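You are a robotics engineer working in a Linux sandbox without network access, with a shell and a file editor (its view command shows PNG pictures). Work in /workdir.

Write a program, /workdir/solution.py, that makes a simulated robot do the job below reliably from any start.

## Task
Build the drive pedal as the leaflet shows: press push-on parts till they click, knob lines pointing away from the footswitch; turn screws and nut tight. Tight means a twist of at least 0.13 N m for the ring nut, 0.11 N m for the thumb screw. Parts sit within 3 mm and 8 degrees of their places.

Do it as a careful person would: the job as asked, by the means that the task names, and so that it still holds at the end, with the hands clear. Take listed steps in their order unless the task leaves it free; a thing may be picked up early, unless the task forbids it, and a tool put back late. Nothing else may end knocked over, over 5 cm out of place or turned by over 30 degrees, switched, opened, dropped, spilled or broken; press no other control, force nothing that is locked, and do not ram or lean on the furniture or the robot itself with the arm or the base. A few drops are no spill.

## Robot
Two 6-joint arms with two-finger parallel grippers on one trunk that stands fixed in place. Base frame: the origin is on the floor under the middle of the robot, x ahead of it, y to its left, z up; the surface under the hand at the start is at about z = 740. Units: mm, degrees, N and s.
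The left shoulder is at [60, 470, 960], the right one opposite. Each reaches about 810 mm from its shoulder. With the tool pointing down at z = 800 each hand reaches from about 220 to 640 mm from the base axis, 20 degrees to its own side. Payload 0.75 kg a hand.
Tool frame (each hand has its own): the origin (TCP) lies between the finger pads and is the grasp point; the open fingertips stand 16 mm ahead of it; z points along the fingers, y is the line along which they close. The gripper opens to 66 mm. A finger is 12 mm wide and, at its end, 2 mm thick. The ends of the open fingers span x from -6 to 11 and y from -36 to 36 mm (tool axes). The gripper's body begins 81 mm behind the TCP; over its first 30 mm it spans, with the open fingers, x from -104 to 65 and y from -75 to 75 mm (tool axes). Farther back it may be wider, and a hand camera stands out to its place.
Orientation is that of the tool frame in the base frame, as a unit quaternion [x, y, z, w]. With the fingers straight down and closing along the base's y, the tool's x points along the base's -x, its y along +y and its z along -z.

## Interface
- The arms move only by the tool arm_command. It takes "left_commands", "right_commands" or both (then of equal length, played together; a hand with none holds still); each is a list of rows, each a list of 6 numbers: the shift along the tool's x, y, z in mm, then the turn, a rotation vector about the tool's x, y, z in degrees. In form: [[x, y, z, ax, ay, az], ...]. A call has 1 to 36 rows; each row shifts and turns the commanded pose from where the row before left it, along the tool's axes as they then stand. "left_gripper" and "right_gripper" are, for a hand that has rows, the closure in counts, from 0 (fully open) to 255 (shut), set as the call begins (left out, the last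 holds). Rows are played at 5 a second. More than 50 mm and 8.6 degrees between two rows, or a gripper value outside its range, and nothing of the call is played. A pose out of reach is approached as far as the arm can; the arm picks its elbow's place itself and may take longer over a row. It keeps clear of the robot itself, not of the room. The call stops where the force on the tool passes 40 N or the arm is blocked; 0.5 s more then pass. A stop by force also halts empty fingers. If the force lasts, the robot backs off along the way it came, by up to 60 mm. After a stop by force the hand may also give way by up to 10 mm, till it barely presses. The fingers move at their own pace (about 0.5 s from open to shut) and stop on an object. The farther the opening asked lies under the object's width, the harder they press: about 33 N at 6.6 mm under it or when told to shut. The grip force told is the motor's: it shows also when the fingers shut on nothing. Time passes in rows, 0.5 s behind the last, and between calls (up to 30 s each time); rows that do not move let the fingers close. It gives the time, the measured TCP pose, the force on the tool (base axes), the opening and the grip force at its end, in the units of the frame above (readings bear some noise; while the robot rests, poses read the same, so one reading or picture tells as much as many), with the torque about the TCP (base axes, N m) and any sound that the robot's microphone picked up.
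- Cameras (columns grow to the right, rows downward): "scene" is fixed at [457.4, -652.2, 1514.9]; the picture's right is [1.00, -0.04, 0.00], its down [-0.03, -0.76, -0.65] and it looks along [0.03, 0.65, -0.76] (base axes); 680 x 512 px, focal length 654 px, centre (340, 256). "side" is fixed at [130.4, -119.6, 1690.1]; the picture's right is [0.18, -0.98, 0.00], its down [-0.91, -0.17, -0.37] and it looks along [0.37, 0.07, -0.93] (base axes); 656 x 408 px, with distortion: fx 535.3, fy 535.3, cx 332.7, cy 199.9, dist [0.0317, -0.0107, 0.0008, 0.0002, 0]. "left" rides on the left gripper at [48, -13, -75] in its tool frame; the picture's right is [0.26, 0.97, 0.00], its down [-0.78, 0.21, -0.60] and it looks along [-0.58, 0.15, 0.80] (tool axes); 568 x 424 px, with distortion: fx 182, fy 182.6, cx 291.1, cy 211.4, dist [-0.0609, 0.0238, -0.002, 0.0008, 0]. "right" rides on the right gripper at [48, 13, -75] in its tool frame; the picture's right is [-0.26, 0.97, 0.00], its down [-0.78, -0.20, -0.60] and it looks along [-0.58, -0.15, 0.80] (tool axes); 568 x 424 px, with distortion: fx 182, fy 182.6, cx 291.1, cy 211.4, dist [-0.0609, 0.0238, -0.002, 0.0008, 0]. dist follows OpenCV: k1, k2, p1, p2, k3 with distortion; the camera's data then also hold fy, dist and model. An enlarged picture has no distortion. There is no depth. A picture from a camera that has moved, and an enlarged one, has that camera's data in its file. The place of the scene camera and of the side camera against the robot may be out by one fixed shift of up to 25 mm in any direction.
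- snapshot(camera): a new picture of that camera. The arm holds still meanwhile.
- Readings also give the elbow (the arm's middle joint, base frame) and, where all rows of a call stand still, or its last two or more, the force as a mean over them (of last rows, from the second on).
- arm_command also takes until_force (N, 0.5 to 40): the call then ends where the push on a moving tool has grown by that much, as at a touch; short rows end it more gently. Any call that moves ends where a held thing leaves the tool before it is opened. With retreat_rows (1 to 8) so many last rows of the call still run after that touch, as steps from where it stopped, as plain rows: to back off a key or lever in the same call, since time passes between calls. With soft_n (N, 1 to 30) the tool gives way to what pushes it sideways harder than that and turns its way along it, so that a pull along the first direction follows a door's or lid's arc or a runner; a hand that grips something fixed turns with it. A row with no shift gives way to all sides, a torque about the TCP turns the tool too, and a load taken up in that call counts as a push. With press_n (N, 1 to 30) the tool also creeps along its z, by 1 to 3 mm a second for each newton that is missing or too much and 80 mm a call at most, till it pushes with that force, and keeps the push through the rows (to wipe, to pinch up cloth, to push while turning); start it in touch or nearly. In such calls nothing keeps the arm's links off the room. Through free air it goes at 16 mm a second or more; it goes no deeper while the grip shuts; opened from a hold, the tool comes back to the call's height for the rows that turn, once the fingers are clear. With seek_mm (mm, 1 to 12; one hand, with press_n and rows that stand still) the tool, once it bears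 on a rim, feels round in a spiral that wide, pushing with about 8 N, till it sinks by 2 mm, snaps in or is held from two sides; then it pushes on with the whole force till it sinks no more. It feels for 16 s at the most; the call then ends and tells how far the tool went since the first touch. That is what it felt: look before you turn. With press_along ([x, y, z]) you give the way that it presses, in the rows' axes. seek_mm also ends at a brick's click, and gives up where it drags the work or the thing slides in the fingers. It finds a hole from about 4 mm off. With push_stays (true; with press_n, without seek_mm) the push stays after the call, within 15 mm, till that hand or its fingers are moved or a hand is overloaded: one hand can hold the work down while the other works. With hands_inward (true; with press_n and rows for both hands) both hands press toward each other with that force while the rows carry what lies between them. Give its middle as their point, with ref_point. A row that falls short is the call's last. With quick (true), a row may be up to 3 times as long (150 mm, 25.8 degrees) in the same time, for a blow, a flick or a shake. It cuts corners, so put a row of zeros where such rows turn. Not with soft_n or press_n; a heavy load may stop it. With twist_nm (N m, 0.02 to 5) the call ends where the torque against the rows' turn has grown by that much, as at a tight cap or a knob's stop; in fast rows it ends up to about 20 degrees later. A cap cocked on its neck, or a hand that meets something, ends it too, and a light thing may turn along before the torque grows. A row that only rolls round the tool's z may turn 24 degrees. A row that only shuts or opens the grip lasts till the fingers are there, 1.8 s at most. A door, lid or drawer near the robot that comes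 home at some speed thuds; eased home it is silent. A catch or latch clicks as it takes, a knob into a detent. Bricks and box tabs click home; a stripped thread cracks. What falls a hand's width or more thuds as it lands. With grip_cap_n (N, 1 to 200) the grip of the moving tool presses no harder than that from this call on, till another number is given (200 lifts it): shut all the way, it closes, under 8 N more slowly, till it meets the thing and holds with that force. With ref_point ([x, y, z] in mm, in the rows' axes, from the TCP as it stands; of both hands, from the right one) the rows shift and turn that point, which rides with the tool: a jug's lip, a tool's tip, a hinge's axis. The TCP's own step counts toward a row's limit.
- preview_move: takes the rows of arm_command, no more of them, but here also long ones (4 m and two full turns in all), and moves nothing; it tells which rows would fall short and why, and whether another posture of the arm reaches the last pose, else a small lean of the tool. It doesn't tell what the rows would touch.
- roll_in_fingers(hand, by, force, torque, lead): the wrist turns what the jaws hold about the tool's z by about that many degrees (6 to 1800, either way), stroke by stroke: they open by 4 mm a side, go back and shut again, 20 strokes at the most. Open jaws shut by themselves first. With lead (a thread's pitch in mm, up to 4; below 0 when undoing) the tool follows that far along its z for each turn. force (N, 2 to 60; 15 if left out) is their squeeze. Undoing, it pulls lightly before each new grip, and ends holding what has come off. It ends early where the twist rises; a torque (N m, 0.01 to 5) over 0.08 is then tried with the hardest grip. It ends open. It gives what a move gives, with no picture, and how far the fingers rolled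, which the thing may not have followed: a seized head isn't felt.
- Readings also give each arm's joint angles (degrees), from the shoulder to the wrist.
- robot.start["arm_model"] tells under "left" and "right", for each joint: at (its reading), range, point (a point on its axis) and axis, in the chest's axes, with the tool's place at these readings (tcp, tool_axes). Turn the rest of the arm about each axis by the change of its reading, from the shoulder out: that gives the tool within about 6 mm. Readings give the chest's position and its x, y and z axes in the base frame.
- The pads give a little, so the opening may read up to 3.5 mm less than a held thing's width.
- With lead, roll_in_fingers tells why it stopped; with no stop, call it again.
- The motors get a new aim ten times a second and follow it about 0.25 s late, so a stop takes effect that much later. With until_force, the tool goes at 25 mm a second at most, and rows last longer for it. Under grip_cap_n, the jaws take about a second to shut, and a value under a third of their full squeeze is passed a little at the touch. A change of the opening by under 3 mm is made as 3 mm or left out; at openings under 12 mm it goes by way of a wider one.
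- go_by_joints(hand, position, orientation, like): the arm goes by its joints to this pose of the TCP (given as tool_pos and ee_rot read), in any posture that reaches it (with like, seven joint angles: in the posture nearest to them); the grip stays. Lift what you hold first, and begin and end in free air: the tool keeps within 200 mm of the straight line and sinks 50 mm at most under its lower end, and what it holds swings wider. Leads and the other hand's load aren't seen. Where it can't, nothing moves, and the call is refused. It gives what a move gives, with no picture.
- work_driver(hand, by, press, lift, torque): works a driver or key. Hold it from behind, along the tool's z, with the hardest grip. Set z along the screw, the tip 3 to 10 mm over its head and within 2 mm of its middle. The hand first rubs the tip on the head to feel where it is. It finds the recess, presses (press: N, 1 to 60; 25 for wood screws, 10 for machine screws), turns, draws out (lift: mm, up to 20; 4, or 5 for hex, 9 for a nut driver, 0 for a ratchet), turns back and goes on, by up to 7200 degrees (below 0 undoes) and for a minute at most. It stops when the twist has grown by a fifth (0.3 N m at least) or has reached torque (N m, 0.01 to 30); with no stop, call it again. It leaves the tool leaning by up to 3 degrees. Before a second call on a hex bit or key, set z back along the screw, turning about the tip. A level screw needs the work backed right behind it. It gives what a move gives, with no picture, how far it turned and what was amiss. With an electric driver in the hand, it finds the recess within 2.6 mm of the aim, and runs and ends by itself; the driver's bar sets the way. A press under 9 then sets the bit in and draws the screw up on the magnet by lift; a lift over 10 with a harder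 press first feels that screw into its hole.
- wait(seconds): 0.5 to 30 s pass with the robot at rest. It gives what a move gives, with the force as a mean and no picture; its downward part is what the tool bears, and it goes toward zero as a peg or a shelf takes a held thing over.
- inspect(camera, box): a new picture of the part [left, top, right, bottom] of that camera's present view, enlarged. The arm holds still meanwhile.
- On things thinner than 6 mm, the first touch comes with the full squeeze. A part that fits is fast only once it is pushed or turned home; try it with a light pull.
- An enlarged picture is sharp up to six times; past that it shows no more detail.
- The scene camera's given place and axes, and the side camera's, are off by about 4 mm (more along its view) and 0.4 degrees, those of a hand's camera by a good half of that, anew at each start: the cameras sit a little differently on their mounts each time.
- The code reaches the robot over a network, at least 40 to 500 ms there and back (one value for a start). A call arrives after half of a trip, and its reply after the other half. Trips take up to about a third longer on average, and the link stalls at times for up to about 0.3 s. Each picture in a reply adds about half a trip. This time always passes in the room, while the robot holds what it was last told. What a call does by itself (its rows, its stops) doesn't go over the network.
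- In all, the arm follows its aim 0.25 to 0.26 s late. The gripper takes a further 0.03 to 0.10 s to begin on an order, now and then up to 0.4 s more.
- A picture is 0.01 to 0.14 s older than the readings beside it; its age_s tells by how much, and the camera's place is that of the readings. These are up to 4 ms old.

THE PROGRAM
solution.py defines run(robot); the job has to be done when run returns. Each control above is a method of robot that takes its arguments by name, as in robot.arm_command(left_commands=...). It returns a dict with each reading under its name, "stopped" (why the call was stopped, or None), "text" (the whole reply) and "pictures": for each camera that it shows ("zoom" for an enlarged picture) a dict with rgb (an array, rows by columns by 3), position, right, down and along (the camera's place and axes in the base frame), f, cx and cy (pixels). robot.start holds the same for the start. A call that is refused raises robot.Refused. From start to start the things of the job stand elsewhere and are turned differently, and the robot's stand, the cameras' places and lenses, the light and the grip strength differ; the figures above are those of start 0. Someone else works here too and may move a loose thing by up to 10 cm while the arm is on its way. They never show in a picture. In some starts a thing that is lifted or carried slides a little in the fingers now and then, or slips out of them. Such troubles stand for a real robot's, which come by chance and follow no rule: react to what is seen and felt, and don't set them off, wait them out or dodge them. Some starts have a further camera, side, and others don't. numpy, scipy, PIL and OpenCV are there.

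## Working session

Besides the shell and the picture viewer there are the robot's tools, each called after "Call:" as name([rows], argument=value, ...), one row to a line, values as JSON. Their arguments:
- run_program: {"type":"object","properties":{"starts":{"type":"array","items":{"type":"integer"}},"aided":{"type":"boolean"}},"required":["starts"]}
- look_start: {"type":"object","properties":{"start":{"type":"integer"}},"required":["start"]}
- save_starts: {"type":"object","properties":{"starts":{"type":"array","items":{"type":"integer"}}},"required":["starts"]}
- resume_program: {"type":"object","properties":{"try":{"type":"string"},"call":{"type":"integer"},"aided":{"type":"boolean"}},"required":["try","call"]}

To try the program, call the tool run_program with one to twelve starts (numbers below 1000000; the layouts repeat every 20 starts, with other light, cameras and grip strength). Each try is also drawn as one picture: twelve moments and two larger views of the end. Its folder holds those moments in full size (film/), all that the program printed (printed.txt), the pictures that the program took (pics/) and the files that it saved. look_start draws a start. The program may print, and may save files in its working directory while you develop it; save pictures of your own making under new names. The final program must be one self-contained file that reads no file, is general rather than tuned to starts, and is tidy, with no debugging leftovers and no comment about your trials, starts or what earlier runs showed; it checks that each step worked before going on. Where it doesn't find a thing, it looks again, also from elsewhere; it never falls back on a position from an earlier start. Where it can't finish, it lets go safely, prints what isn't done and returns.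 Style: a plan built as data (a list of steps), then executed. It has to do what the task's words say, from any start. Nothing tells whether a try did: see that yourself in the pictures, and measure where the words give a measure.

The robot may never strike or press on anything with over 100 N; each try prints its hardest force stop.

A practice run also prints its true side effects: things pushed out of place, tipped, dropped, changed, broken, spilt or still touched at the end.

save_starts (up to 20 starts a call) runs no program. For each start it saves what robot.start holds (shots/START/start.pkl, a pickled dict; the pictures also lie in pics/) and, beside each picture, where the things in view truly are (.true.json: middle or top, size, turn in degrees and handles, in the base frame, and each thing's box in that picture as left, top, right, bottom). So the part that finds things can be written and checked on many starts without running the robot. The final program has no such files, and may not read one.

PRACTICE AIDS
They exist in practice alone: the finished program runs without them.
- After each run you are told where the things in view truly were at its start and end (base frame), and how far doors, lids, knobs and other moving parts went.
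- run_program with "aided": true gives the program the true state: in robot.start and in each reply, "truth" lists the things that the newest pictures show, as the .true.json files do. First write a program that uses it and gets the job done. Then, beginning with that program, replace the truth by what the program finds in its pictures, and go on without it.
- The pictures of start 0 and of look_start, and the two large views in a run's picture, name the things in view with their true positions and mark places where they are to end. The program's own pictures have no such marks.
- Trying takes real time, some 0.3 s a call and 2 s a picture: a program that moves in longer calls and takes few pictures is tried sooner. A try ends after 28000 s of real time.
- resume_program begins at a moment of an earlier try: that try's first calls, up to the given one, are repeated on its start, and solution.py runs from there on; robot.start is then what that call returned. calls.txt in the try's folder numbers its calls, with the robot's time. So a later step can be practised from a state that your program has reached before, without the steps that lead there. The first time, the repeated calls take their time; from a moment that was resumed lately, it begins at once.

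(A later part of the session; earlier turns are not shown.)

Call:
run_program(starts=[125,205,206,207,208,209,210,211,212,213,214,215])

```text
start 125: the program ran to its end; ended at 325 s after 101 calls; force stops 0; side effects: none; picture: runs/053_start125/film.png
truly, at the start (base frame, mm): block battery middle [416.0, 215.0, 757.0], turned -109.0 degrees; circuit board middle [530.0, 126.0, 781.0], turned -90.0 degrees; pedal shell middle [530.0, 40.0, 766.0], turned -90.0 degrees; nylon washer middle [545.0, -150.0, 758.0], turned -90.0 degrees; transistor middle [587.0, -117.0, 753.0], turned 159.0 degrees; transistor middle [637.0, -242.0, 753.0], turned 166.0 degrees; transistor middle [574.0, -253.0, 753.0], turned -160.0 degrees; blue capacitor middle [640.0, -276.0, 754.0], turned 101.0 degrees; yellow capacitor middle [569.0, -288.0, 754.0], turned 150.0 degrees; red lamp middle [641.0, -326.0, 753.0], turned 32.0 degrees; ring nut middle [545.0, -205.0, 761.0], turned -90.0 degrees; footswitch cap middle [445.0, -223.0, 755.0], turned 122.0 degrees; pointer knob middle [359.0, -88.0, 748.0], turned -179.0 degrees; pointer knob middle [378.0, -295.0, 748.0], turned 140.0 degrees; pointer knob middle [496.0, -285.0, 757.0], turned -128.0 degrees; thumb screw middle [679.0, -256.0, 748.0], turned -13.0 degrees
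truly, at the end (base frame, mm): block battery middle [416.0, 215.0, 757.0], turned -109.0 degrees; circuit board middle [530.0, 126.0, 781.0], turned -90.0 degrees; pedal shell middle [530.0, 40.0, 766.0], turned -90.0 degrees; nylon washer middle [545.0, -150.0, 758.0], turned -90.0 degrees; transistor middle [587.0, -117.0, 753.0], turned 159.0 degrees; transistor middle [637.0, -242.0, 753.0], turned 166.0 degrees; transistor middle [574.0, -253.0, 753.0], turned -160.0 degrees; blue capacitor middle [640.0, -276.0, 754.0], turned 101.0 degrees; yellow capacitor middle [569.0, -288.0, 754.0], turned 150.0 degrees; red lamp middle [641.0, -326.0, 753.0], turned 32.0 degrees; ring nut middle [545.0, -205.0, 761.0], turned -90.0 degrees; footswitch cap middle [445.0, -223.0, 755.0], turned 122.0 degrees; pointer knob middle [359.0, -88.0, 748.0], turned -179.0 degrees; pointer knob middle [378.0, -295.0, 748.0], turned 140.0 degrees; pointer knob middle [496.0, -285.0, 757.0], turned -128.0 degrees; thumb screw middle [679.0, -256.0, 748.0], turned -13.0 degrees
found None {} 0

start 205: the program ran to its end; ended at 341 s after 112 calls; force stops 0; side effects: none; picture: runs/053_start205/film.png
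truly, at the start (base frame, mm): block battery middle [416.0, 215.0, 757.0], turned -109.0 degrees; circuit board middle [530.0, 126.0, 781.0], turned -90.0 degrees; pedal shell middle [530.0, 40.0, 766.0], turned -90.0 degrees; nylon washer middle [545.0, -150.0, 758.0], turned -90.0 degrees; transistor middle [587.0, -117.0, 753.0], turned 159.0 degrees; transistor middle [637.0, -242.0, 753.0], turned 166.0 degrees; transistor middle [574.0, -253.0, 753.0], turned -160.0 degrees; blue capacitor middle [640.0, -276.0, 754.0], turned 101.0 degrees; yellow capacitor middle [569.0, -288.0, 754.0], turned 150.0 degrees; red lamp middle [641.0, -326.0, 753.0], turned 32.0 degrees; ring nut middle [545.0, -205.0, 761.0], turned -90.0 degrees; footswitch cap middle [445.0, -223.0, 755.0], turned 122.0 degrees; pointer knob middle [359.0, -88.0, 748.0], turned -179.0 degrees; pointer knob middle [378.0, -295.0, 748.0], turned 140.0 degrees; pointer knob middle [496.0, -285.0, 757.0], turned -128.0 degrees; thumb screw middle [679.0, -256.0, 748.0], turned -13.0 degrees
truly, at the end (base frame, mm): block battery middle [416.0, 215.0, 757.0], turned -109.0 degrees; circuit board middle [530.0, 126.0, 781.0], turned -90.0 degrees; pedal shell middle [530.0, 40.0, 766.0], turned -90.0 degrees; nylon washer middle [545.0, -150.0, 758.0], turned -90.0 degrees; transistor middle [587.0, -117.0, 753.0], turned 159.0 degrees; transistor middle [637.0, -242.0, 753.0], turned 166.0 degrees; transistor middle [574.0, -253.0, 753.0], turned -160.0 degrees; blue capacitor middle [640.0, -276.0, 754.0], turned 101.0 degrees; yellow capacitor middle [569.0, -288.0, 754.0], turned 150.0 degrees; red lamp middle [641.0, -326.0, 753.0], turned 32.0 degrees; ring nut middle [545.0, -205.0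, 761.0], turned -90.0 degrees; footswitch cap middle [445.0, -223.0, 755.0], turned 122.0 degrees; pointer knob middle [359.0, -88.0, 748.0], turned -179.0 degrees; pointer knob middle [378.0, -295.0, 748.0], turned 140.0 degrees; pointer knob middle [496.0, -285.0, 757.0], turned -128.0 degrees; thumb screw middle [679.0, -256.0, 748.0], turned -13.0 degrees
found None {} 0

start 206: the program ran to its end; ended at 487 s after 183 calls; force stops 0; side effects: none; picture: runs/053_start206/film.png
truly, at the start (base frame, mm): block battery middle [434.0, 240.0, 757.0], turned -23.0 degrees; circuit board middle [554.0, 190.0, 780.0], turned 98.0 degrees; pedal shell middle [530.0, 90.0, 766.0], turned -90.0 degrees; nylon washer middle [545.0, -100.0, 758.0], turned -90.0 degrees; transistor middle [641.0, -75.0, 754.0], turned -47.0 degrees; transistor middle [586.0, -78.0, 754.0], turned -65.0 degrees; transistor middle [684.0, -219.0, 745.0], turned 133.0 degrees; blue capacitor middle [523.0, -114.0, 754.0], turned -47.0 degrees; yellow capacitor middle [615.0, -232.0, 766.0], turned -90.0 degrees; red lamp middle [615.0, -270.0, 770.0], turned -90.0 degrees; ring nut middle [545.0, -155.0, 761.0], turned -90.0 degrees; footswitch cap middle [408.0, -152.0, 751.0], turned -122.0 degrees; pointer knob middle [482.0, -88.0, 757.0], turned 123.0 degrees; pointer knob middle [402.0, -194.0, 749.0], turned -89.0 degrees; pointer knob middle [495.0, -267.0, 757.0], turned 89.0 degrees; thumb screw middle [545.0, -213.0, 765.0], turned -90.0 degrees
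truly, at the end (base frame, mm): block battery middle [434.0, 240.0, 757.0], turned -23.0 degrees; circuit board middle [554.0, 190.0, 780.0], turned 98.0 degrees; pedal shell middle [530.0, 90.0, 766.0], turned -90.0 degrees; nylon washer middle [545.0, -100.0, 758.0], turned -90.0 degrees; transistor middle [641.0, -75.0, 754.0], turned -47.0 degrees; transistor middle [586.0, -78.0, 754.0], turned -65.0 degrees; transistor middle [684.0, -219.0, 745.0], turned 133.0 degrees; blue capacitor middle [523.0, -114.0, 754.0], turned -47.0 degrees; yellow capacitor middle [615.0, -232.0, 766.0], turned -90.0 degrees; red lamp middle [615.0, -270.0, 770.0], turned -90.0 degrees; ring nut middle [545.0, -155.0, 761.0], turned -90.0 degrees; footswitch cap middle [408.0, -152.0, 751.0], turned -122.0 degrees; pointer knob middle [482.0, -88.0, 757.0], turned 123.0 degrees; pointer knob middle [402.0, -194.0, 749.0], turned -89.0 degrees; pointer knob middle [495.0, -267.0, 757.0], turned 89.0 degrees; thumb screw middle [545.0, -213.0, 765.0], turned -90.0 degrees
found None {'transistor': 1} 0

start 207: the program ran to its end; ended at 320 s after 102 calls; force stops 0; side effects: none; picture: runs/053_start207/film.png
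truly, at the start (base frame, mm): block battery middle [434.0, 211.0, 757.0], turned -36.0 degrees; circuit board middle [562.0, 152.0, 779.0], turned 96.0 degrees; pedal shell middle [530.0, 40.0, 766.0], turned -90.0 degrees; nylon washer middle [545.0, -150.0, 758.0], turned -90.0 degrees; transistor middle [654.0, -213.0, 745.0], turned 45.0 degrees; transistor middle [587.0, -260.0, 753.0], turned -93.0 degrees; transistor middle [527.0, -270.0, 753.0], turned 4.0 degrees; blue capacitor middle [660.0, -104.0, 745.0], turned -90.0 degrees; yellow capacitor middle [615.0, -282.0, 766.0], turned -90.0 degrees; red lamp middle [595.0, -329.0, 753.0], turned -16.0 degrees; ring nut middle [545.0, -205.0, 761.0], turned -90.0 degrees; footswitch cap middle [462.0, -197.0, 755.0], turned 76.0 degrees; pointer knob middle [341.0, -133.0, 748.0], turned 51.0 degrees; pointer knob middle [349.0, -305.0, 748.0], turned 175.0 degrees; pointer knob middle [388.0, -315.0, 748.0], turned 9.0 degrees; thumb screw middle [576.0, -207.0, 757.0], turned 87.0 degrees
truly, at the end (base frame, mm): block battery middle [434.0, 211.0, 757.0], turned -36.0 degrees; circuit board middle [562.0, 152.0, 779.0], turned 96.0 degrees; pedal shell middle [530.0, 40.0, 766.0], turned -90.0 degrees; nylon washer middle [545.0, -150.0, 758.0], turned -90.0 degrees; transistor middle [654.0, -213.0, 745.0], turned 45.0 degrees; transistor middle [587.0, -260.0, 753.0], turned -93.0 degrees; transistor middle [527.0, -270.0, 753.0], turned 4.0 degrees; blue capacitor middle [660.0, -104.0, 745.0], turned -90.0 degrees; yellow capacitor middle [615.0, -282.0, 766.0], turned -90.0 degrees; red lamp middle [595.0, -329.0, 753.0], turned -16.0 degrees; ring nut middle [545.0, -205.0, 761.0], turned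 -90.0 degrees; footswitch cap middle [462.0, -197.0, 755.0], turned 76.0 degrees; pointer knob middle [341.0, -133.0, 748.0], turned 51.0 degrees; pointer knob middle [349.0, -305.0, 748.0], turned 175.0 degrees; pointer knob middle [388.0, -315.0, 748.0], turned 9.0 degrees; thumb screw middle [576.0, -207.0, 757.0], turned 87.0 degrees
found None {} 0

start 208: the program ran to its end; ended at 339 s after 110 calls; force stops 0; side effects: none; picture: runs/053_start208/film.png
truly, at the start (base frame, mm): block battery middle [396.0, 172.0, 753.0], turned 139.0 degrees; circuit board middle [530.0, 126.0, 781.0], turned -90.0 degrees; pedal shell middle [530.0, 40.0, 766.0], turned -90.0 degrees; nylon washer middle [545.0, -150.0, 758.0], turned -90.0 degrees; transistor middle [534.0, -136.0, 753.0], turned 86.0 degrees; transistor middle [578.0, -145.0, 753.0], turned 116.0 degrees; transistor middle [641.0, -267.0, 753.0], turned 55.0 degrees; blue capacitor middle [664.0, -139.0, 745.0], turned -2.0 degrees; yellow capacitor middle [659.0, -298.0, 745.0], turned 2.0 degrees; red lamp middle [585.0, -314.0, 753.0], turned -130.0 degrees; ring nut middle [545.0, -205.0, 761.0], turned -90.0 degrees; footswitch cap middle [409.0, -193.0, 751.0], turned 82.0 degrees; pointer knob middle [323.0, -199.0, 748.0], turned 147.0 degrees; pointer knob middle [428.0, -333.0, 757.0], turned -51.0 degrees; pointer knob middle [367.0, -247.0, 748.0], turned 136.0 degrees; thumb screw middle [664.0, -219.0, 748.0], turned 32.0 degrees
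truly, at the end (base frame, mm): block battery middle [396.0, 172.0, 753.0], turned 139.0 degrees; circuit board middle [530.0, 126.0, 781.0], turned -90.0 degrees; pedal shell middle [530.0, 40.0, 766.0], turned -90.0 degrees; nylon washer middle [545.0, -150.0, 758.0], turned -90.0 degrees; transistor middle [534.0, -136.0, 753.0], turned 86.0 degrees; transistor middle [578.0, -145.0, 753.0], turned 116.0 degrees; transistor middle [641.0, -267.0, 753.0], turned 55.0 degrees; blue capacitor middle [664.0, -139.0, 745.0], turned -2.0 degrees; yellow capacitor middle [659.0, -298.0, 745.0], turned 2.0 degrees; red lamp middle [585.0, -314.0, 753.0], turned -130.0 degrees; ring nut middle [545.0, -205.0, 761.0], turned -90.0 degrees; footswitch cap middle [409.0, -193.0, 751.0], turned 82.0 degrees; pointer knob middle [323.0, -199.0, 748.0], turned 147.0 degrees; pointer knob middle [428.0, -333.0, 757.0], turned -51.0 degrees; pointer knob middle [367.0, -247.0, 748.0], turned 136.0 degrees; thumb screw middle [664.0, -219.0, 748.0], turned 32.0 degrees
found None {} 0

start 209: the program ran to its end; ended at 345 s after 113 calls; force stops 0; side effects: none; picture: runs/053_start209/film.png
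truly, at the start (base frame, mm): block battery middle [399.0, 159.0, 754.0], turned 140.0 degrees; circuit board middle [569.0, 149.0, 781.0], turned 69.0 degrees; pedal shell middle [530.0, 40.0, 766.0], turned -90.0 degrees; nylon washer middle [545.0, -150.0, 758.0], turned -90.0 degrees; transistor middle [569.0, -153.0, 753.0], turned 119.0 degrees; transistor middle [664.0, -153.0, 744.0], turned -119.0 degrees; transistor middle [580.0, -274.0, 753.0], turned 99.0 degrees; blue capacitor middle [638.0, -130.0, 754.0], turned -81.0 degrees; yellow capacitor middle [615.0, -282.0, 766.0], turned -90.0 degrees; red lamp middle [586.0, -322.0, 753.0], turned -157.0 degrees; ring nut middle [545.0, -205.0, 761.0], turned -90.0 degrees; footswitch cap middle [326.0, -136.0, 746.0], turned 168.0 degrees; pointer knob middle [377.0, -117.0, 748.0], turned -57.0 degrees; pointer knob middle [420.0, -337.0, 757.0], turned -168.0 degrees; pointer knob middle [512.0, -394.0, 748.0], turned -64.0 degrees; thumb screw middle [693.0, -248.0, 748.0], turned 172.0 degrees
truly, at the end (base frame, mm): block battery middle [399.0, 159.0, 754.0], turned 140.0 degrees; circuit board middle [569.0, 149.0, 781.0], turned 69.0 degrees; pedal shell middle [530.0, 40.0, 766.0], turned -90.0 degrees; nylon washer middle [545.0, -150.0, 758.0], turned -90.0 degrees; transistor middle [569.0, -153.0, 753.0], turned 119.0 degrees; transistor middle [664.0, -153.0, 744.0], turned -119.0 degrees; transistor middle [580.0, -274.0, 753.0], turned 99.0 degrees; blue capacitor middle [638.0, -130.0, 754.0], turned -81.0 degrees; yellow capacitor middle [615.0, -282.0, 766.0], turned -90.0 degrees; red lamp middle [586.0, -322.0, 753.0], turned -157.0 degrees; ring nut middle [545.0, -205.0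, 761.0], turned -90.0 degrees; footswitch cap middle [326.0, -136.0, 746.0], turned 168.0 degrees; pointer knob middle [377.0, -117.0, 748.0], turned -57.0 degrees; pointer knob middle [420.0, -337.0, 757.0], turned -168.0 degrees; pointer knob middle [512.0, -394.0, 748.0], turned -64.0 degrees; thumb screw middle [693.0, -248.0, 748.0], turned 172.0 degrees
found None {} 0

start 210: the program ran to its end; ended at 328 s after 108 calls; force stops 0; side effects: none; picture: runs/053_start210/film.png
truly, at the start (base frame, mm): block battery middle [421.0, 126.0, 757.0], turned 122.0 degrees; circuit board middle [530.0, 76.0, 781.0], turned -90.0 degrees; pedal shell middle [530.0, -10.0, 766.0], turned -90.0 degrees; nylon washer middle [545.0, -200.0, 758.0], turned -90.0 degrees; transistor middle [526.0, -197.0, 753.0], turned 168.0 degrees; transistor middle [627.0, 39.0, 753.0], turned -166.0 degrees; transistor middle [709.0, -318.0, 745.0], turned -94.0 degrees; blue capacitor middle [658.0, -96.0, 745.0], turned -75.0 degrees; yellow capacitor middle [579.0, -369.0, 754.0], turned -118.0 degrees; red lamp middle [615.0, -370.0, 770.0], turned -90.0 degrees; ring nut middle [545.0, -255.0, 761.0], turned -90.0 degrees; footswitch cap middle [432.0, -246.0, 755.0], turned -139.0 degrees; pointer knob middle [338.0, -187.0, 748.0], turned -159.0 degrees; pointer knob middle [494.0, -438.0, 748.0], turned 30.0 degrees; pointer knob middle [439.0, -320.0, 757.0], turned 140.0 degrees; thumb screw middle [576.0, -312.0, 757.0], turned 110.0 degrees
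truly, at the end (base frame, mm): block battery middle [421.0, 126.0, 757.0], turned 122.0 degrees; circuit board middle [530.0, 76.0, 781.0], turned -90.0 degrees; pedal shell middle [530.0, -10.0, 766.0], turned -90.0 degrees; nylon washer middle [545.0, -200.0, 758.0], turned -90.0 degrees; transistor middle [526.0, -197.0, 753.0], turned 168.0 degrees; transistor middle [627.0, 39.0, 753.0], turned -166.0 degrees; transistor middle [709.0, -318.0, 745.0], turned -94.0 degrees; blue capacitor middle [658.0, -96.0, 745.0], turned -75.0 degrees; yellow capacitor middle [579.0, -369.0, 754.0], turned -118.0 degrees; red lamp middle [615.0, -370.0, 770.0], turned -90.0 degrees; ring nut middle [545.0, -255.0, 761.0], turned -90.0 degrees; footswitch cap middle [432.0, -246.0, 755.0], turned -139.0 degrees; pointer knob middle [338.0, -187.0, 748.0], turned -159.0 degrees; pointer knob middle [494.0, -438.0, 748.0], turned 30.0 degrees; pointer knob middle [439.0, -320.0, 757.0], turned 140.0 degrees; thumb screw middle [576.0, -312.0, 757.0], turned 110.0 degrees
found None {} 0

start 211: the program ran to its end; ended at 303 s after 108 calls; force stops 0; side effects: none; picture: runs/053_start211/film.png
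truly, at the start (base frame, mm): block battery middle [424.0, 192.0, 757.0], turned -92.0 degrees; circuit board middle [530.0, 126.0, 781.0], turned -90.0 degrees; pedal shell middle [530.0, 40.0, 766.0], turned -90.0 degrees; nylon washer middle [545.0, -150.0, 758.0], turned -90.0 degrees; transistor middle [591.0, -276.0, 753.0], turned 6.0 degrees; transistor middle [655.0, -146.0, 745.0], turned -173.0 degrees; transistor middle [589.0, -119.0, 753.0], turned 60.0 degrees; blue capacitor middle [683.0, -260.0, 745.0], turned 72.0 degrees; yellow capacitor middle [615.0, -282.0, 766.0], turned -90.0 degrees; red lamp middle [615.0, -320.0, 770.0], turned -90.0 degrees; ring nut middle [545.0, -205.0, 761.0], turned -90.0 degrees; footswitch cap middle [425.0, -163.0, 755.0], turned -66.0 degrees; pointer knob middle [396.0, -121.0, 749.0], turned 89.0 degrees; pointer knob middle [434.0, -308.0, 757.0], turned -122.0 degrees; pointer knob middle [438.0, -416.0, 748.0], turned 148.0 degrees; thumb screw middle [675.0, -214.0, 748.0], turned -140.0 degrees
truly, at the end (base frame, mm): block battery middle [424.0, 192.0, 757.0], turned -92.0 degrees; circuit board middle [530.0, 126.0, 781.0], turned -90.0 degrees; pedal shell middle [530.0, 40.0, 766.0], turned -90.0 degrees; nylon washer middle [545.0, -150.0, 758.0], turned -90.0 degrees; transistor middle [591.0, -276.0, 753.0], turned 6.0 degrees; transistor middle [655.0, -146.0, 745.0], turned -173.0 degrees; transistor middle [589.0, -119.0, 753.0], turned 60.0 degrees; blue capacitor middle [683.0, -260.0, 745.0], turned 72.0 degrees; yellow capacitor middle [615.0, -282.0, 766.0], turned -90.0 degrees; red lamp middle [615.0, -320.0, 770.0], turned -90.0 degrees; ring nut middle [545.0, -205.0, 761.0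], turned -90.0 degrees; footswitch cap middle [425.0, -163.0, 755.0], turned -66.0 degrees; pointer knob middle [396.0, -121.0, 749.0], turned 89.0 degrees; pointer knob middle [434.0, -308.0, 757.0], turned -122.0 degrees; pointer knob middle [438.0, -416.0, 748.0], turned 148.0 degrees; thumb screw middle [675.0, -214.0, 748.0], turned -140.0 degrees
found None {} 0

start 212: the program ran to its end; ended at 300 s after 107 calls; force stops 0; side effects: none; picture: runs/053_start212/film.png
truly, at the start (base frame, mm): block battery middle [397.0, 193.0, 752.0], turned 78.0 degrees; circuit board middle [530.0, 126.0, 781.0], turned -90.0 degrees; pedal shell middle [530.0, 40.0, 766.0], turned -90.0 degrees; nylon washer middle [545.0, -150.0, 758.0], turned -90.0 degrees; transistor middle [538.0, -176.0, 754.0], turned -56.0 degrees; transistor middle [575.0, -226.0, 754.0], turned 80.0 degrees; transistor middle [534.0, -135.0, 754.0], turned -138.0 degrees; blue capacitor middle [545.0, -233.0, 754.0], turned 155.0 degrees; yellow capacitor middle [638.0, -293.0, 754.0], turned 129.0 degrees; red lamp middle [573.0, -303.0, 753.0], turned 53.0 degrees; ring nut middle [545.0, -205.0, 761.0], turned -90.0 degrees; footswitch cap middle [359.0, -178.0, 746.0], turned -31.0 degrees; pointer knob middle [432.0, -158.0, 757.0], turned -106.0 degrees; pointer knob middle [299.0, -300.0, 748.0], turned 48.0 degrees; pointer knob middle [481.0, -241.0, 757.0], turned -38.0 degrees; thumb screw middle [643.0, -161.0, 757.0], turned 68.0 degrees
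truly, at the end (base frame, mm): block battery middle [397.0, 193.0, 752.0], turned 78.0 degrees; circuit board middle [530.0, 126.0, 781.0], turned -90.0 degrees; pedal shell middle [530.0, 40.0, 766.0], turned -90.0 degrees; nylon washer middle [545.0, -150.0, 758.0], turned -90.0 degrees; transistor middle [538.0, -176.0, 754.0], turned -56.0 degrees; transistor middle [575.0, -226.0, 754.0], turned 80.0 degrees; transistor middle [534.0, -135.0, 754.0], turned -138.0 degrees; blue capacitor middle [545.0, -233.0, 754.0], turned 155.0 degrees; yellow capacitor middle [638.0, -293.0, 754.0], turned 129.0 degrees; red lamp middle [573.0, -303.0, 753.0], turned 53.0 degrees; ring nut middle [545.0, -205.0, 761.0], turned -90.0 degrees; footswitch cap middle [359.0, -178.0, 746.0], turned -31.0 degrees; pointer knob middle [432.0, -158.0, 757.0], turned -106.0 degrees; pointer knob middle [299.0, -300.0, 748.0], turned 48.0 degrees; pointer knob middle [481.0, -241.0, 757.0], turned -38.0 degrees; thumb screw middle [643.0, -161.0, 757.0], turned 68.0 degrees
found None {} 0

start 213: the program ran to its end; ended at 531 s after 165 calls; force stops 0; side effects: none; picture: runs/053_start213/film.png
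truly, at the start (base frame, mm): block battery middle [405.0, 161.0, 755.0], turned -140.0 degrees; circuit board middle [518.0, 159.0, 779.0], turned 81.0 degrees; pedal shell middle [530.0, 40.0, 766.0], turned -90.0 degrees; nylon washer middle [545.0, -150.0, 758.0], turned -90.0 degrees; transistor middle [540.0, -173.0, 753.0], turned -6.0 degrees; transistor middle [575.0, -279.0, 753.0], turned -26.0 degrees; transistor middle [692.0, -245.0, 745.0], turned 47.0 degrees; blue capacitor middle [597.0, -174.0, 754.0], turned -2.0 degrees; yellow capacitor middle [653.0, -338.0, 745.0], turned 165.0 degrees; red lamp middle [615.0, -320.0, 770.0], turned -90.0 degrees; ring nut middle [545.0, -205.0, 761.0], turned -90.0 degrees; footswitch cap middle [339.0, -108.0, 746.0], turned -18.0 degrees; pointer knob middle [448.0, -144.0, 757.0], turned 68.0 degrees; pointer knob middle [448.0, -258.0, 757.0], turned -139.0 degrees; pointer knob middle [394.0, -317.0, 749.0], turned -89.0 degrees; thumb screw middle [646.0, -189.0, 757.0], turned -134.0 degrees
truly, at the end (base frame, mm): block battery middle [405.0, 161.0, 755.0], turned -140.0 degrees; circuit board middle [518.0, 159.0, 779.0], turned 81.0 degrees; pedal shell middle [530.0, 40.0, 766.0], turned -90.0 degrees; nylon washer middle [545.0, -150.0, 758.0], turned -90.0 degrees; transistor middle [540.0, -173.0, 753.0], turned -6.0 degrees; transistor middle [575.0, -279.0, 753.0], turned -26.0 degrees; transistor middle [692.0, -245.0, 745.0], turned 47.0 degrees; blue capacitor middle [597.0, -174.0, 754.0], turned -2.0 degrees; yellow capacitor middle [653.0, -338.0, 745.0], turned 165.0 degrees; red lamp middle [615.0, -320.0, 770.0], turned -90.0 degrees; ring nut middle [545.0, -205.0, 761.0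], turned -90.0 degrees; footswitch cap middle [339.0, -108.0, 746.0], turned -18.0 degrees; pointer knob middle [448.0, -144.0, 757.0], turned 68.0 degrees; pointer knob middle [448.0, -258.0, 757.0], turned -139.0 degrees; pointer knob middle [394.0, -317.0, 749.0], turned -89.0 degrees; thumb screw middle [646.0, -189.0, 757.0], turned -134.0 degrees
found None {'lamp': 1} 0

start 214: the program ran to its end; ended at 495 s after 170 calls; force stops 0; side effects: none; picture: runs/053_start214/film.png
truly, at the start (base frame, mm): block battery middle [425.0, 143.0, 757.0], turned 180.0 degrees; circuit board middle [530.0, 126.0, 781.0], turned -90.0 degrees; pedal shell middle [530.0, 40.0, 766.0], turned -90.0 degrees; nylon washer middle [545.0, -150.0, 758.0], turned -90.0 degrees; transistor middle [654.0, 77.0, 745.0], turned -128.0 degrees; transistor middle [664.0, -253.0, 745.0], turned -56.0 degrees; transistor middle [638.0, -175.0, 754.0], turned 89.0 degrees; blue capacitor middle [656.0, -202.0, 745.0], turned 82.0 degrees; yellow capacitor middle [575.0, -284.0, 754.0], turned -133.0 degrees; red lamp middle [615.0, -320.0, 770.0], turned -90.0 degrees; ring nut middle [545.0, -205.0, 761.0], turned -90.0 degrees; footswitch cap middle [386.0, -109.0, 746.0], turned -89.0 degrees; pointer knob middle [503.0, -208.0, 757.0], turned 102.0 degrees; pointer knob middle [421.0, -394.0, 748.0], turned -135.0 degrees; pointer knob middle [495.0, -418.0, 748.0], turned 70.0 degrees; thumb screw middle [524.0, -120.0, 757.0], turned 108.0 degrees
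truly, at the end (base frame, mm): block battery middle [425.0, 143.0, 757.0], turned 180.0 degrees; circuit board middle [530.0, 126.0, 781.0], turned -90.0 degrees; pedal shell middle [530.0, 40.0, 766.0], turned -90.0 degrees; nylon washer middle [545.0, -150.0, 758.0], turned -90.0 degrees; transistor middle [654.0, 77.0, 745.0], turned -128.0 degrees; transistor middle [664.0, -253.0, 745.0], turned -56.0 degrees; transistor middle [638.0, -175.0, 754.0], turned 89.0 degrees; blue capacitor middle [656.0, -202.0, 745.0], turned 82.0 degrees; yellow capacitor middle [575.0, -284.0, 754.0], turned -133.0 degrees; red lamp middle [615.0, -320.0, 770.0], turned -90.0 degrees; ring nut middle [545.0, -205.0, 761.0], turned -90.0 degrees; footswitch cap middle [386.0, -109.0, 746.0], turned -89.0 degrees; pointer knob middle [503.0, -208.0, 757.0], turned 102.0 degrees; pointer knob middle [421.0, -394.0, 748.0], turned -135.0 degrees; pointer knob middle [495.0, -418.0, 748.0], turned 70.0 degrees; thumb screw middle [524.0, -120.0, 757.0], turned 108.0 degrees
found None {'lamp': 1} 0

start 215: the program ran to its end; ended at 318 s after 117 calls; force stops 0; side effects: none; picture: runs/053_start215/film.png
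truly, at the start (base frame, mm): block battery middle [358.0, 32.0, 748.0], turned -13.0 degrees; circuit board middle [547.0, 108.0, 779.0], turned 69.0 degrees; pedal shell middle [530.0, -10.0, 766.0], turned -90.0 degrees; nylon washer middle [545.0, -200.0, 758.0], turned -90.0 degrees; transistor middle [696.0, -297.0, 745.0], turned 104.0 degrees; transistor middle [567.0, -322.0, 753.0], turned -108.0 degrees; transistor middle [578.0, -59.0, 753.0], turned -140.0 degrees; blue capacitor middle [643.0, -231.0, 754.0], turned -86.0 degrees; yellow capacitor middle [615.0, -332.0, 766.0], turned -90.0 degrees; red lamp middle [521.0, -349.0, 753.0], turned -28.0 degrees; ring nut middle [545.0, -255.0, 761.0], turned -90.0 degrees; footswitch cap middle [443.0, -238.0, 755.0], turned 65.0 degrees; pointer knob middle [505.0, -225.0, 757.0], turned 71.0 degrees; pointer knob middle [506.0, -379.0, 757.0], turned 97.0 degrees; pointer knob middle [426.0, -351.0, 757.0], turned -21.0 degrees; thumb screw middle [571.0, -183.0, 757.0], turned -45.0 degrees
truly, at the end (base frame, mm): block battery middle [358.0, 32.0, 748.0], turned -13.0 degrees; circuit board middle [547.0, 108.0, 779.0], turned 69.0 degrees; pedal shell middle [530.0, -10.0, 766.0], turned -90.0 degrees; nylon washer middle [545.0, -200.0, 758.0], turned -90.0 degrees; transistor middle [696.0, -297.0, 745.0], turned 104.0 degrees; transistor middle [567.0, -322.0, 753.0], turned -108.0 degrees; transistor middle [578.0, -59.0, 753.0], turned -140.0 degrees; blue capacitor middle [643.0, -231.0, 754.0], turned -86.0 degrees; yellow capacitor middle [615.0, -332.0, 766.0], turned -90.0 degrees; red lamp middle [521.0, -349.0, 753.0], turned -28.0 degrees; ring nut middle [545.0, -255.0,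 761.0], turned -90.0 degrees; footswitch cap middle [443.0, -238.0, 755.0], turned 65.0 degrees; pointer knob middle [505.0, -225.0, 757.0], turned 71.0 degrees; pointer knob middle [506.0, -379.0, 757.0], turned 97.0 degrees; pointer knob middle [426.0, -351.0, 757.0], turned -21.0 degrees; thumb screw middle [571.0, -183.0, 757.0], turned -45.0 degrees
found None {} 0
```

```bash
cd /workdir; for s in 125 206 213 214; do echo == $s; grep -E "PART|FOUND" runs/053_start$s/log.txt | cut -d']' -f2- | cut -c1-110; grep " new " runs/053_start$s/log.txt | tail -2 | cut -c1-120; done; for s in 205 207 208 209 210 211 212 215; do echo $s $(grep -c "PART.*True" runs/053_start$s/log.txt) $(grep "PART battery" runs/053_start$s/log.txt | cut -d']' -f2-); done
```

```text
== 125
 FOUND None {}
 PART shell True [527.84  35.29 766.06] [0. 0. 1.] -0.69 0.00
 PART board True [528.82 121.12 781.6 ] [-0. -0.  1.] -0.66 0.00
 PART battery True [415.37 212.62 755.96] [0.01 0.04 1.  ] -19.12 4.00
 PART lamp True [ 634.85 -332.17  753.92] [-0.51  0.86 -0.02] -59.10 0.00
 PART screw True [ 673.91 -262.71  746.44] [-0.97  0.25 -0.  ] -19.98 0.00
 PART blue capacitor True [ 634.11 -282.58  754.94] [ 0.97  0.17 -0.17] 173.25 0.00
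 PART knob True [ 490.61 -290.    758.26] [-0.05  0.01  1.  ] 0.07 0.00
 PART nut True [ 539.89 -210.41  761.11] [0.01 0.   1.  ] -0.66 0.00
 PART yellow capacitor True [ 563.15 -293.21  756.64] [-0.52 -0.85 -0.04] 58.17 0.00
 PART knob True [ 370.57 -298.92  746.01] [-0.  0.  1.] 0.00 0.00
 PART cap True [ 439.67 -227.35  754.96] [ 0.01 -0.    1.  ] 0.07 0.00
 PART knob True [355.46 -91.11 748.2 ] [-0.01 -0.01  1.  ] -0.01 0.00
 PART washer True [ 541.49 -155.86  755.97] [-0.04 -0.05  1.  ] -0.73 0.00
 PART screw True [ 565.8  -321.14  753.73] [-0.99 -0.14  0.02] -166.50 0.00
 PART transistor True [ 632.09 -247.64  754.75] [-0.24 -0.97 -0.02] 74.91 0.00
 PART transistor True [ 583.12 -122.89  754.48] [ 0.35  0.94 -0.01] -107.06 0.00
 PART transistor True [ 568.76 -258.37  753.87] [ 0.34 -0.94 -0.02] 106.48 0.00
[c99 t320 r795 u121] v56 r new transistor 0.48 [ 583. -123.  754.]
[c101 t325 r801 u122] v58 r new transistor 0.45 [ 569. -258.  754.]
== 206
 FOUND None {'transistor': 1}
 PART shell True [525.93  88.02 766.19] [0. 0. 1.] -0.48 0.00
 PART board True [551.43 188.04 780.2 ] [-0.1   0.01  0.99] -172.11 0.00
 PART battery True [430.59 239.15 757.64] [-0.03  0.02  1.  ] 65.92 4.00
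 PART screw False [ 538.55 -214.68  766.37] [ 0.   -0.01  1.  ] -0.45 0.00
 PART nut False [ 538.48 -157.89  761.87] [-0.01 -0.    1.  ] -0.45 0.00
 PART cap False [ 400.69 -153.05  748.15] [-0.6   0.02  0.8 ] -179.98 0.00
 PART washer False [ 539.24 -102.2   758.15] [ 0.02 -0.03  1.  ] -0.44 0.00
 PART blue capacitor False [ 517.35 -116.43  754.44] [ 0.03  1.   -0.01] -90.11 0.00
 PART knob False [ 395.13 -195.34  749.71] [-1.   -0.   -0.01] 0.03 0.00
 PART knob False [ 488.01 -268.89  757.31] [-0.01  0.01  1.  ] 0.03 0.00
 PART yellow capacitor False [ 608.29 -234.97  767.98] [-0.01  0.    1.  ] -0.45 0.00
 PART knob False [476.22 -89.54 756.75] [-0.  0.  1.] 0.02 0.00
 PART screw False [ 559.52 -279.6   757.5 ] [-0.91 -0.42 -0.01] 23.72 0.00
 PART transistor False [635.34 -78.03 753.35] [-0.9  -0.43 -0.  ] 15.43 0.00
 PART lamp False [ 607.97 -272.87  771.82] [-0.    0.01  1.  ] -0.45 0.00
 PART transistor False [ 678.29 -222.83  744.  ] [ 0.67 -0.73  0.1 ] -46.95 0.00
 PART screw True [ 538.41 -215.09  768.65] [-0.01  0.02  1.  ] -0.44 0.00
 PART nut True [ 538.37 -157.1   762.41] [ 0.01 -0.02  1.  ] -0.44 0.00
 PART cap True [ 402.04 -153.07  750.99] [-0.61  0.01  0.79] -179.98 0.00
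 PART washer True [ 538.96 -102.24  758.93] [0.03 0.03 1.  ] -0.45 0.00
 PART blue capacitor True [ 516.88 -116.26  755.03] [ 0.03  1.   -0.03] -98.20 0.00
 PART knob True [ 395.17 -195.2   749.45] [-1.   -0.    0.01] -179.94 0.00
 PART knob True [ 487.88 -268.89  757.37] [-0.    0.01  1.  ] 0.03 0.00
 PART yellow capacitor True [ 608.14 -234.8   768.14] [-0.01  0.    1.  ] -0.45 0.00
 PART knob True [476.04 -90.03 756.63] [-0.01  0.01  1.  ] 0.02 0.00
 PART screw True [ 559.5  -279.62  758.25] [-0.91 -0.42  0.  ] -160.99 0.00
 PART lamp True [ 608.05 -272.74  771.06] [-0.  0.  1.] -0.45 0.00
 PART transistor True [635.29 -77.87 753.09] [-0.9  -0.43  0.01] -150.81 0.00
 PART transistor True [ 678.24 -221.98  743.27] [ 0.67 -0.74  0.03] -46.61 0.00
 PART transistor True [580.38 -80.53 753.31] [0.7  0.71 0.03] 45.76 0.00
[c152 t396 r923 u144] v95 r new transistor 0.37 [ 678. -222.  743.]
[c183 t487 r1031 u183] v110 r new transistor 0.34 [580. -81. 753.]
== 213
 FOUND None {'lamp': 1}
 PART shell True [528.53  36.24 766.54] [-0.  0.  1.] -0.60 0.00
 PART board True [517.61 155.45 779.81] [-0.    0.17  0.99] 171.18 0.00
 PART battery True [405.21 159.68 755.51] [-0.3   0.03  0.95] -53.21 4.00
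 PART yellow capacitor False [ 648.41 -342.12  744.05] [0.27 0.96 0.01] 75.18 0.00
 PART knob False [ 391.06 -318.99  752.83] [-1.   -0.   -0.05] -0.09 0.00
 PART cap False [ 335.91 -109.37  745.71] [ 0.01 -0.02  1.  ] 0.01 0.00
 PART washer False [ 541.85 -153.94  757.96] [-0.   -0.03  1.  ] -0.54 0.00
 PART nut False [ 540.33 -210.09  757.67] [0.09 0.15 0.99] -0.75 0.00
 PART screw False [ 642.32 -193.86  757.3 ] [-0.74  0.68  0.03] 140.47 0.00
 PART knob False [ 443.33 -261.57  756.9 ] [0.01 0.03 1.  ] -0.07 0.00
 PART knob False [ 444.43 -147.27  756.97] [-0.  0.  1.] -0.06 0.00
 PART blue capacitor False [ 593.42 -178.51  757.08] [-0.04 -1.   -0.01] 80.27 0.00
 PART screw False [ 540.64 -313.01  770.12] [-0.04  0.02  1.  ] -0.52 0.00
 PART transistor False [ 536.49 -176.62  756.  ] [0.11 0.99 0.02] 86.66 0.00
 PART transistor False [ 687.94 -250.37  747.01] [-0.69 -0.72 -0.02] 45.57 0.00
 PART transistor False [ 570.69 -283.53  754.86] [ 0.45  0.89 -0.  ] -116.70 0.00
 PART yellow capacitor True [ 647.85 -342.58  746.09] [ 0.26  0.96 -0.  ] -106.70 0.00
 PART knob True [ 389.01 -319.77  749.36] [-1.    0.   -0.01] 0.02 0.00
 PART cap True [ 335.84 -109.77  746.71] [ 0.03 -0.01  1.  ] 0.01 0.00
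 PART washer True [ 541.27 -154.02  758.75] [-0.    0.03  1.  ] -0.53 0.00
 PART nut True [ 541.25 -209.17  762.47] [-0.02  0.04  1.  ] -0.51 0.00
 PART screw True [ 644.16 -195.97  750.96] [-0.7   0.71 -0.06] -43.98 0.00
 PART knob True [ 443.63 -261.28  757.22] [ 0. -0.  1.] -0.01 0.00
 PART knob True [ 444.21 -147.29  756.87] [-0. -0.  1.] -0.01 0.00
 PART blue capacitor True [ 593.42 -178.37  755.07] [-0.05 -1.   -0.  ] 98.16 0.00
 PART screw True [ 540.6  -312.23  769.66] [-0.05 -0.03  1.  ] -0.63 0.00
 PART transistor True [ 536.15 -175.94  755.06] [0.11 0.99 0.  ] 63.43 0.00
 PART transistor True [ 688.01 -250.33  746.53] [-0.69 -0.72 -0.04] 45.44 0.00
 PART transistor True [ 570.73 -283.77  754.75] [ 0.45  0.89 -0.  ] -91.16 0.00
 PART lamp True [ 611.58 -325.09  769.25] [ 0.01 -0.01  1.  ] -0.55 0.00
[c152 t492 r936 u148] v93 r new transistor 0.39 [ 571. -284.  755.]
[c165 t530 r974 u157] v100 r new lamp 0.57 [ 611. -325.  770.]
== 214
 FOUND None {'lamp': 1}
 PART shell True [531.38  34.82 766.34] [-0. -0.  1.] -0.32 0.00
 PART board True [531.86 120.79 782.28] [-0. -0.  1.] -0.33 0.00
 PART battery True [427.69 138.85 757.39] [ 0.02 -0.01  1.  ] -90.67 4.00
 PART knob False [ 419.46 -398.1   746.66] [ 0.01 -0.    1.  ] 0.00 0.00
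 PART knob False [ 493.22 -423.25  746.17] [ 0.01 -0.01  1.  ] -0.00 0.00
 PART blue capacitor False [ 655.64 -208.07  745.54] [ 0.99 -0.14 -0.02] 171.26 0.00
 PART knob False [ 502.91 -213.15  756.97] [-0.02  0.02  1.  ] 0.04 0.00
 PART screw False [ 518.92 -294.17  756.41] [ 0.99 -0.08  0.13] -4.03 0.00
 PART yellow capacitor False [ 575.21 -289.15  754.21] [-0.24  0.97 -0.01] -75.91 0.00
 PART cap False [ 386.57 -113.99  746.84] [-0.01 -0.    1.  ] 0.00 0.00
 PART washer False [ 546.14 -155.91  756.83] [-0.01 -0.04  1.  ] -0.35 0.00
 PART screw False [ 523.86 -125.5   757.39] [ 0.62 -0.79  0.04] -51.11 0.00
 PART nut False [ 544.46 -211.55  758.53] [0.08 0.17 0.98] -0.46 0.00
 PART transistor False [ 663.79 -258.87  746.52] [-0.55  0.83  0.08] 121.77 0.00
 PART transistor False [ 637.74 -180.5   754.29] [ 1.   -0.07 -0.01] 178.18 0.00
 PART transistor False [655.1   70.89 746.24] [ 0.99  0.17 -0.01] -165.54 0.00
 PART knob True [ 420.18 -397.73  747.37] [-0.   -0.01  1.  ] -0.00 0.00
 PART knob True [ 494.2  -423.02  746.85] [-0. -0.  1.] -0.00 0.00
 PART blue capacitor True [ 655.88 -208.05  745.17] [ 0.99 -0.15  0.07] -11.81 0.00
 PART knob True [ 502.99 -213.18  756.51] [-0.01 -0.02  1.  ] 0.00 0.00
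 PART screw True [ 518.05 -294.    757.5 ] [ 0.99 -0.1   0.01] -2.34 0.00
 PART yellow capacitor True [ 575.02 -288.98  754.52] [-0.24  0.97  0.05] 104.67 0.00
 PART cap True [ 386.44 -113.77  747.11] [0.01 0.   1.  ] 30.24 0.00
 PART washer True [ 544.87 -155.25  758.79] [ 0.02 -0.    1.  ] -0.33 0.00
 PART screw True [ 523.78 -125.14  758.03] [ 0.65 -0.76 -0.01] 134.35 0.00
 PART nut True [ 545.25 -210.28  761.98] [-0.03 -0.06  1.  ] -0.37 0.00
 PART transistor True [ 664.32 -258.81  744.1 ] [-0.54  0.84  0.01] 121.00 0.00
 PART transistor True [ 638.22 -180.59  752.7 ] [ 1.   -0.07  0.01] -4.93 0.00
 PART transistor True [654.88  71.48 746.68] [ 0.99  0.17 -0.  ] 167.97 0.00
 PART lamp True [ 614.41 -325.69  771.42] [-0. -0.  1.] -0.33 0.00
[c154 t449 r947 u175] v93 r new transistor 0.43 [655.  71. 746.]
[c170 t495 r996 u190] v101 r new lamp 0.74 [ 614. -326.  771.]
205 17 PART battery True [415.47 212.03 756.88] [-0.01 -0.02 1. ] -19.51 4.00
207 17 PART battery True [430.83 211.41 756.54] [-0.01 0.03 1. ] 54.88 4.00
208 17 PART battery True [392.32 171.99 754.11] [-0.23 -0.01 0.97] -129.50 4.00
209 17 PART battery True [396.85 162.02 750.85] [-0.11 0.13 0.98] -129.69 4.00
210 17 PART battery True [419.39 124.84 756.84] [ 0.04 -0.05 1. ] -148.57 4.00
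211 17 PART battery True [426.38 194.21 757.44] [-0.03 -0.01 1. ] -1.68 4.00
212 17 PART battery True [398.94 191.11 752.28] [-0.38 0.05 0.92] 166.95 4.00
215 17 PART battery True [353.54 29.15 748.85] [-0.03 0.02 1. ] 78.13 4.00
```

```bash
cd /workdir; cp /tmp/stub045.py solution.py; cat solution.py; rm -rf runs/053_*/pics runs/053_*/k*.pkl runs/053_*/v*.jpg; for s in 108 113 117 119 120 121 122 123 124; do rm -f runs/052_start$s/k*.pkl runs/052_start$s/v*.jpg; done; du -sh runs
cp -r dev /tmp/dev_053
```

```text
import sys, os; sys.path.insert(0,'/workdir/dev')
import build as M, devlog
from build import *
def run(robot):
    devlog.STATE.update(limit=12000, patience=25)
    EXP.update(truth=lambda part: '')
    w=make_world(devlog.Counted(robot))
    for n,step in enumerate(PLAN):
        say('STEP',n,step.title)
        t=carry_out(w,step)
        if t:
            say('GAVE UP',n,t); print('GAVE UP',n,t); break
        devlog.save(w,f'p{n}',vars(M))
    else: print('built; troubles', devlog.STATE.get('troubles',0))
    carry_out(w,CLEAR_HANDS)
1.3G	runs
```

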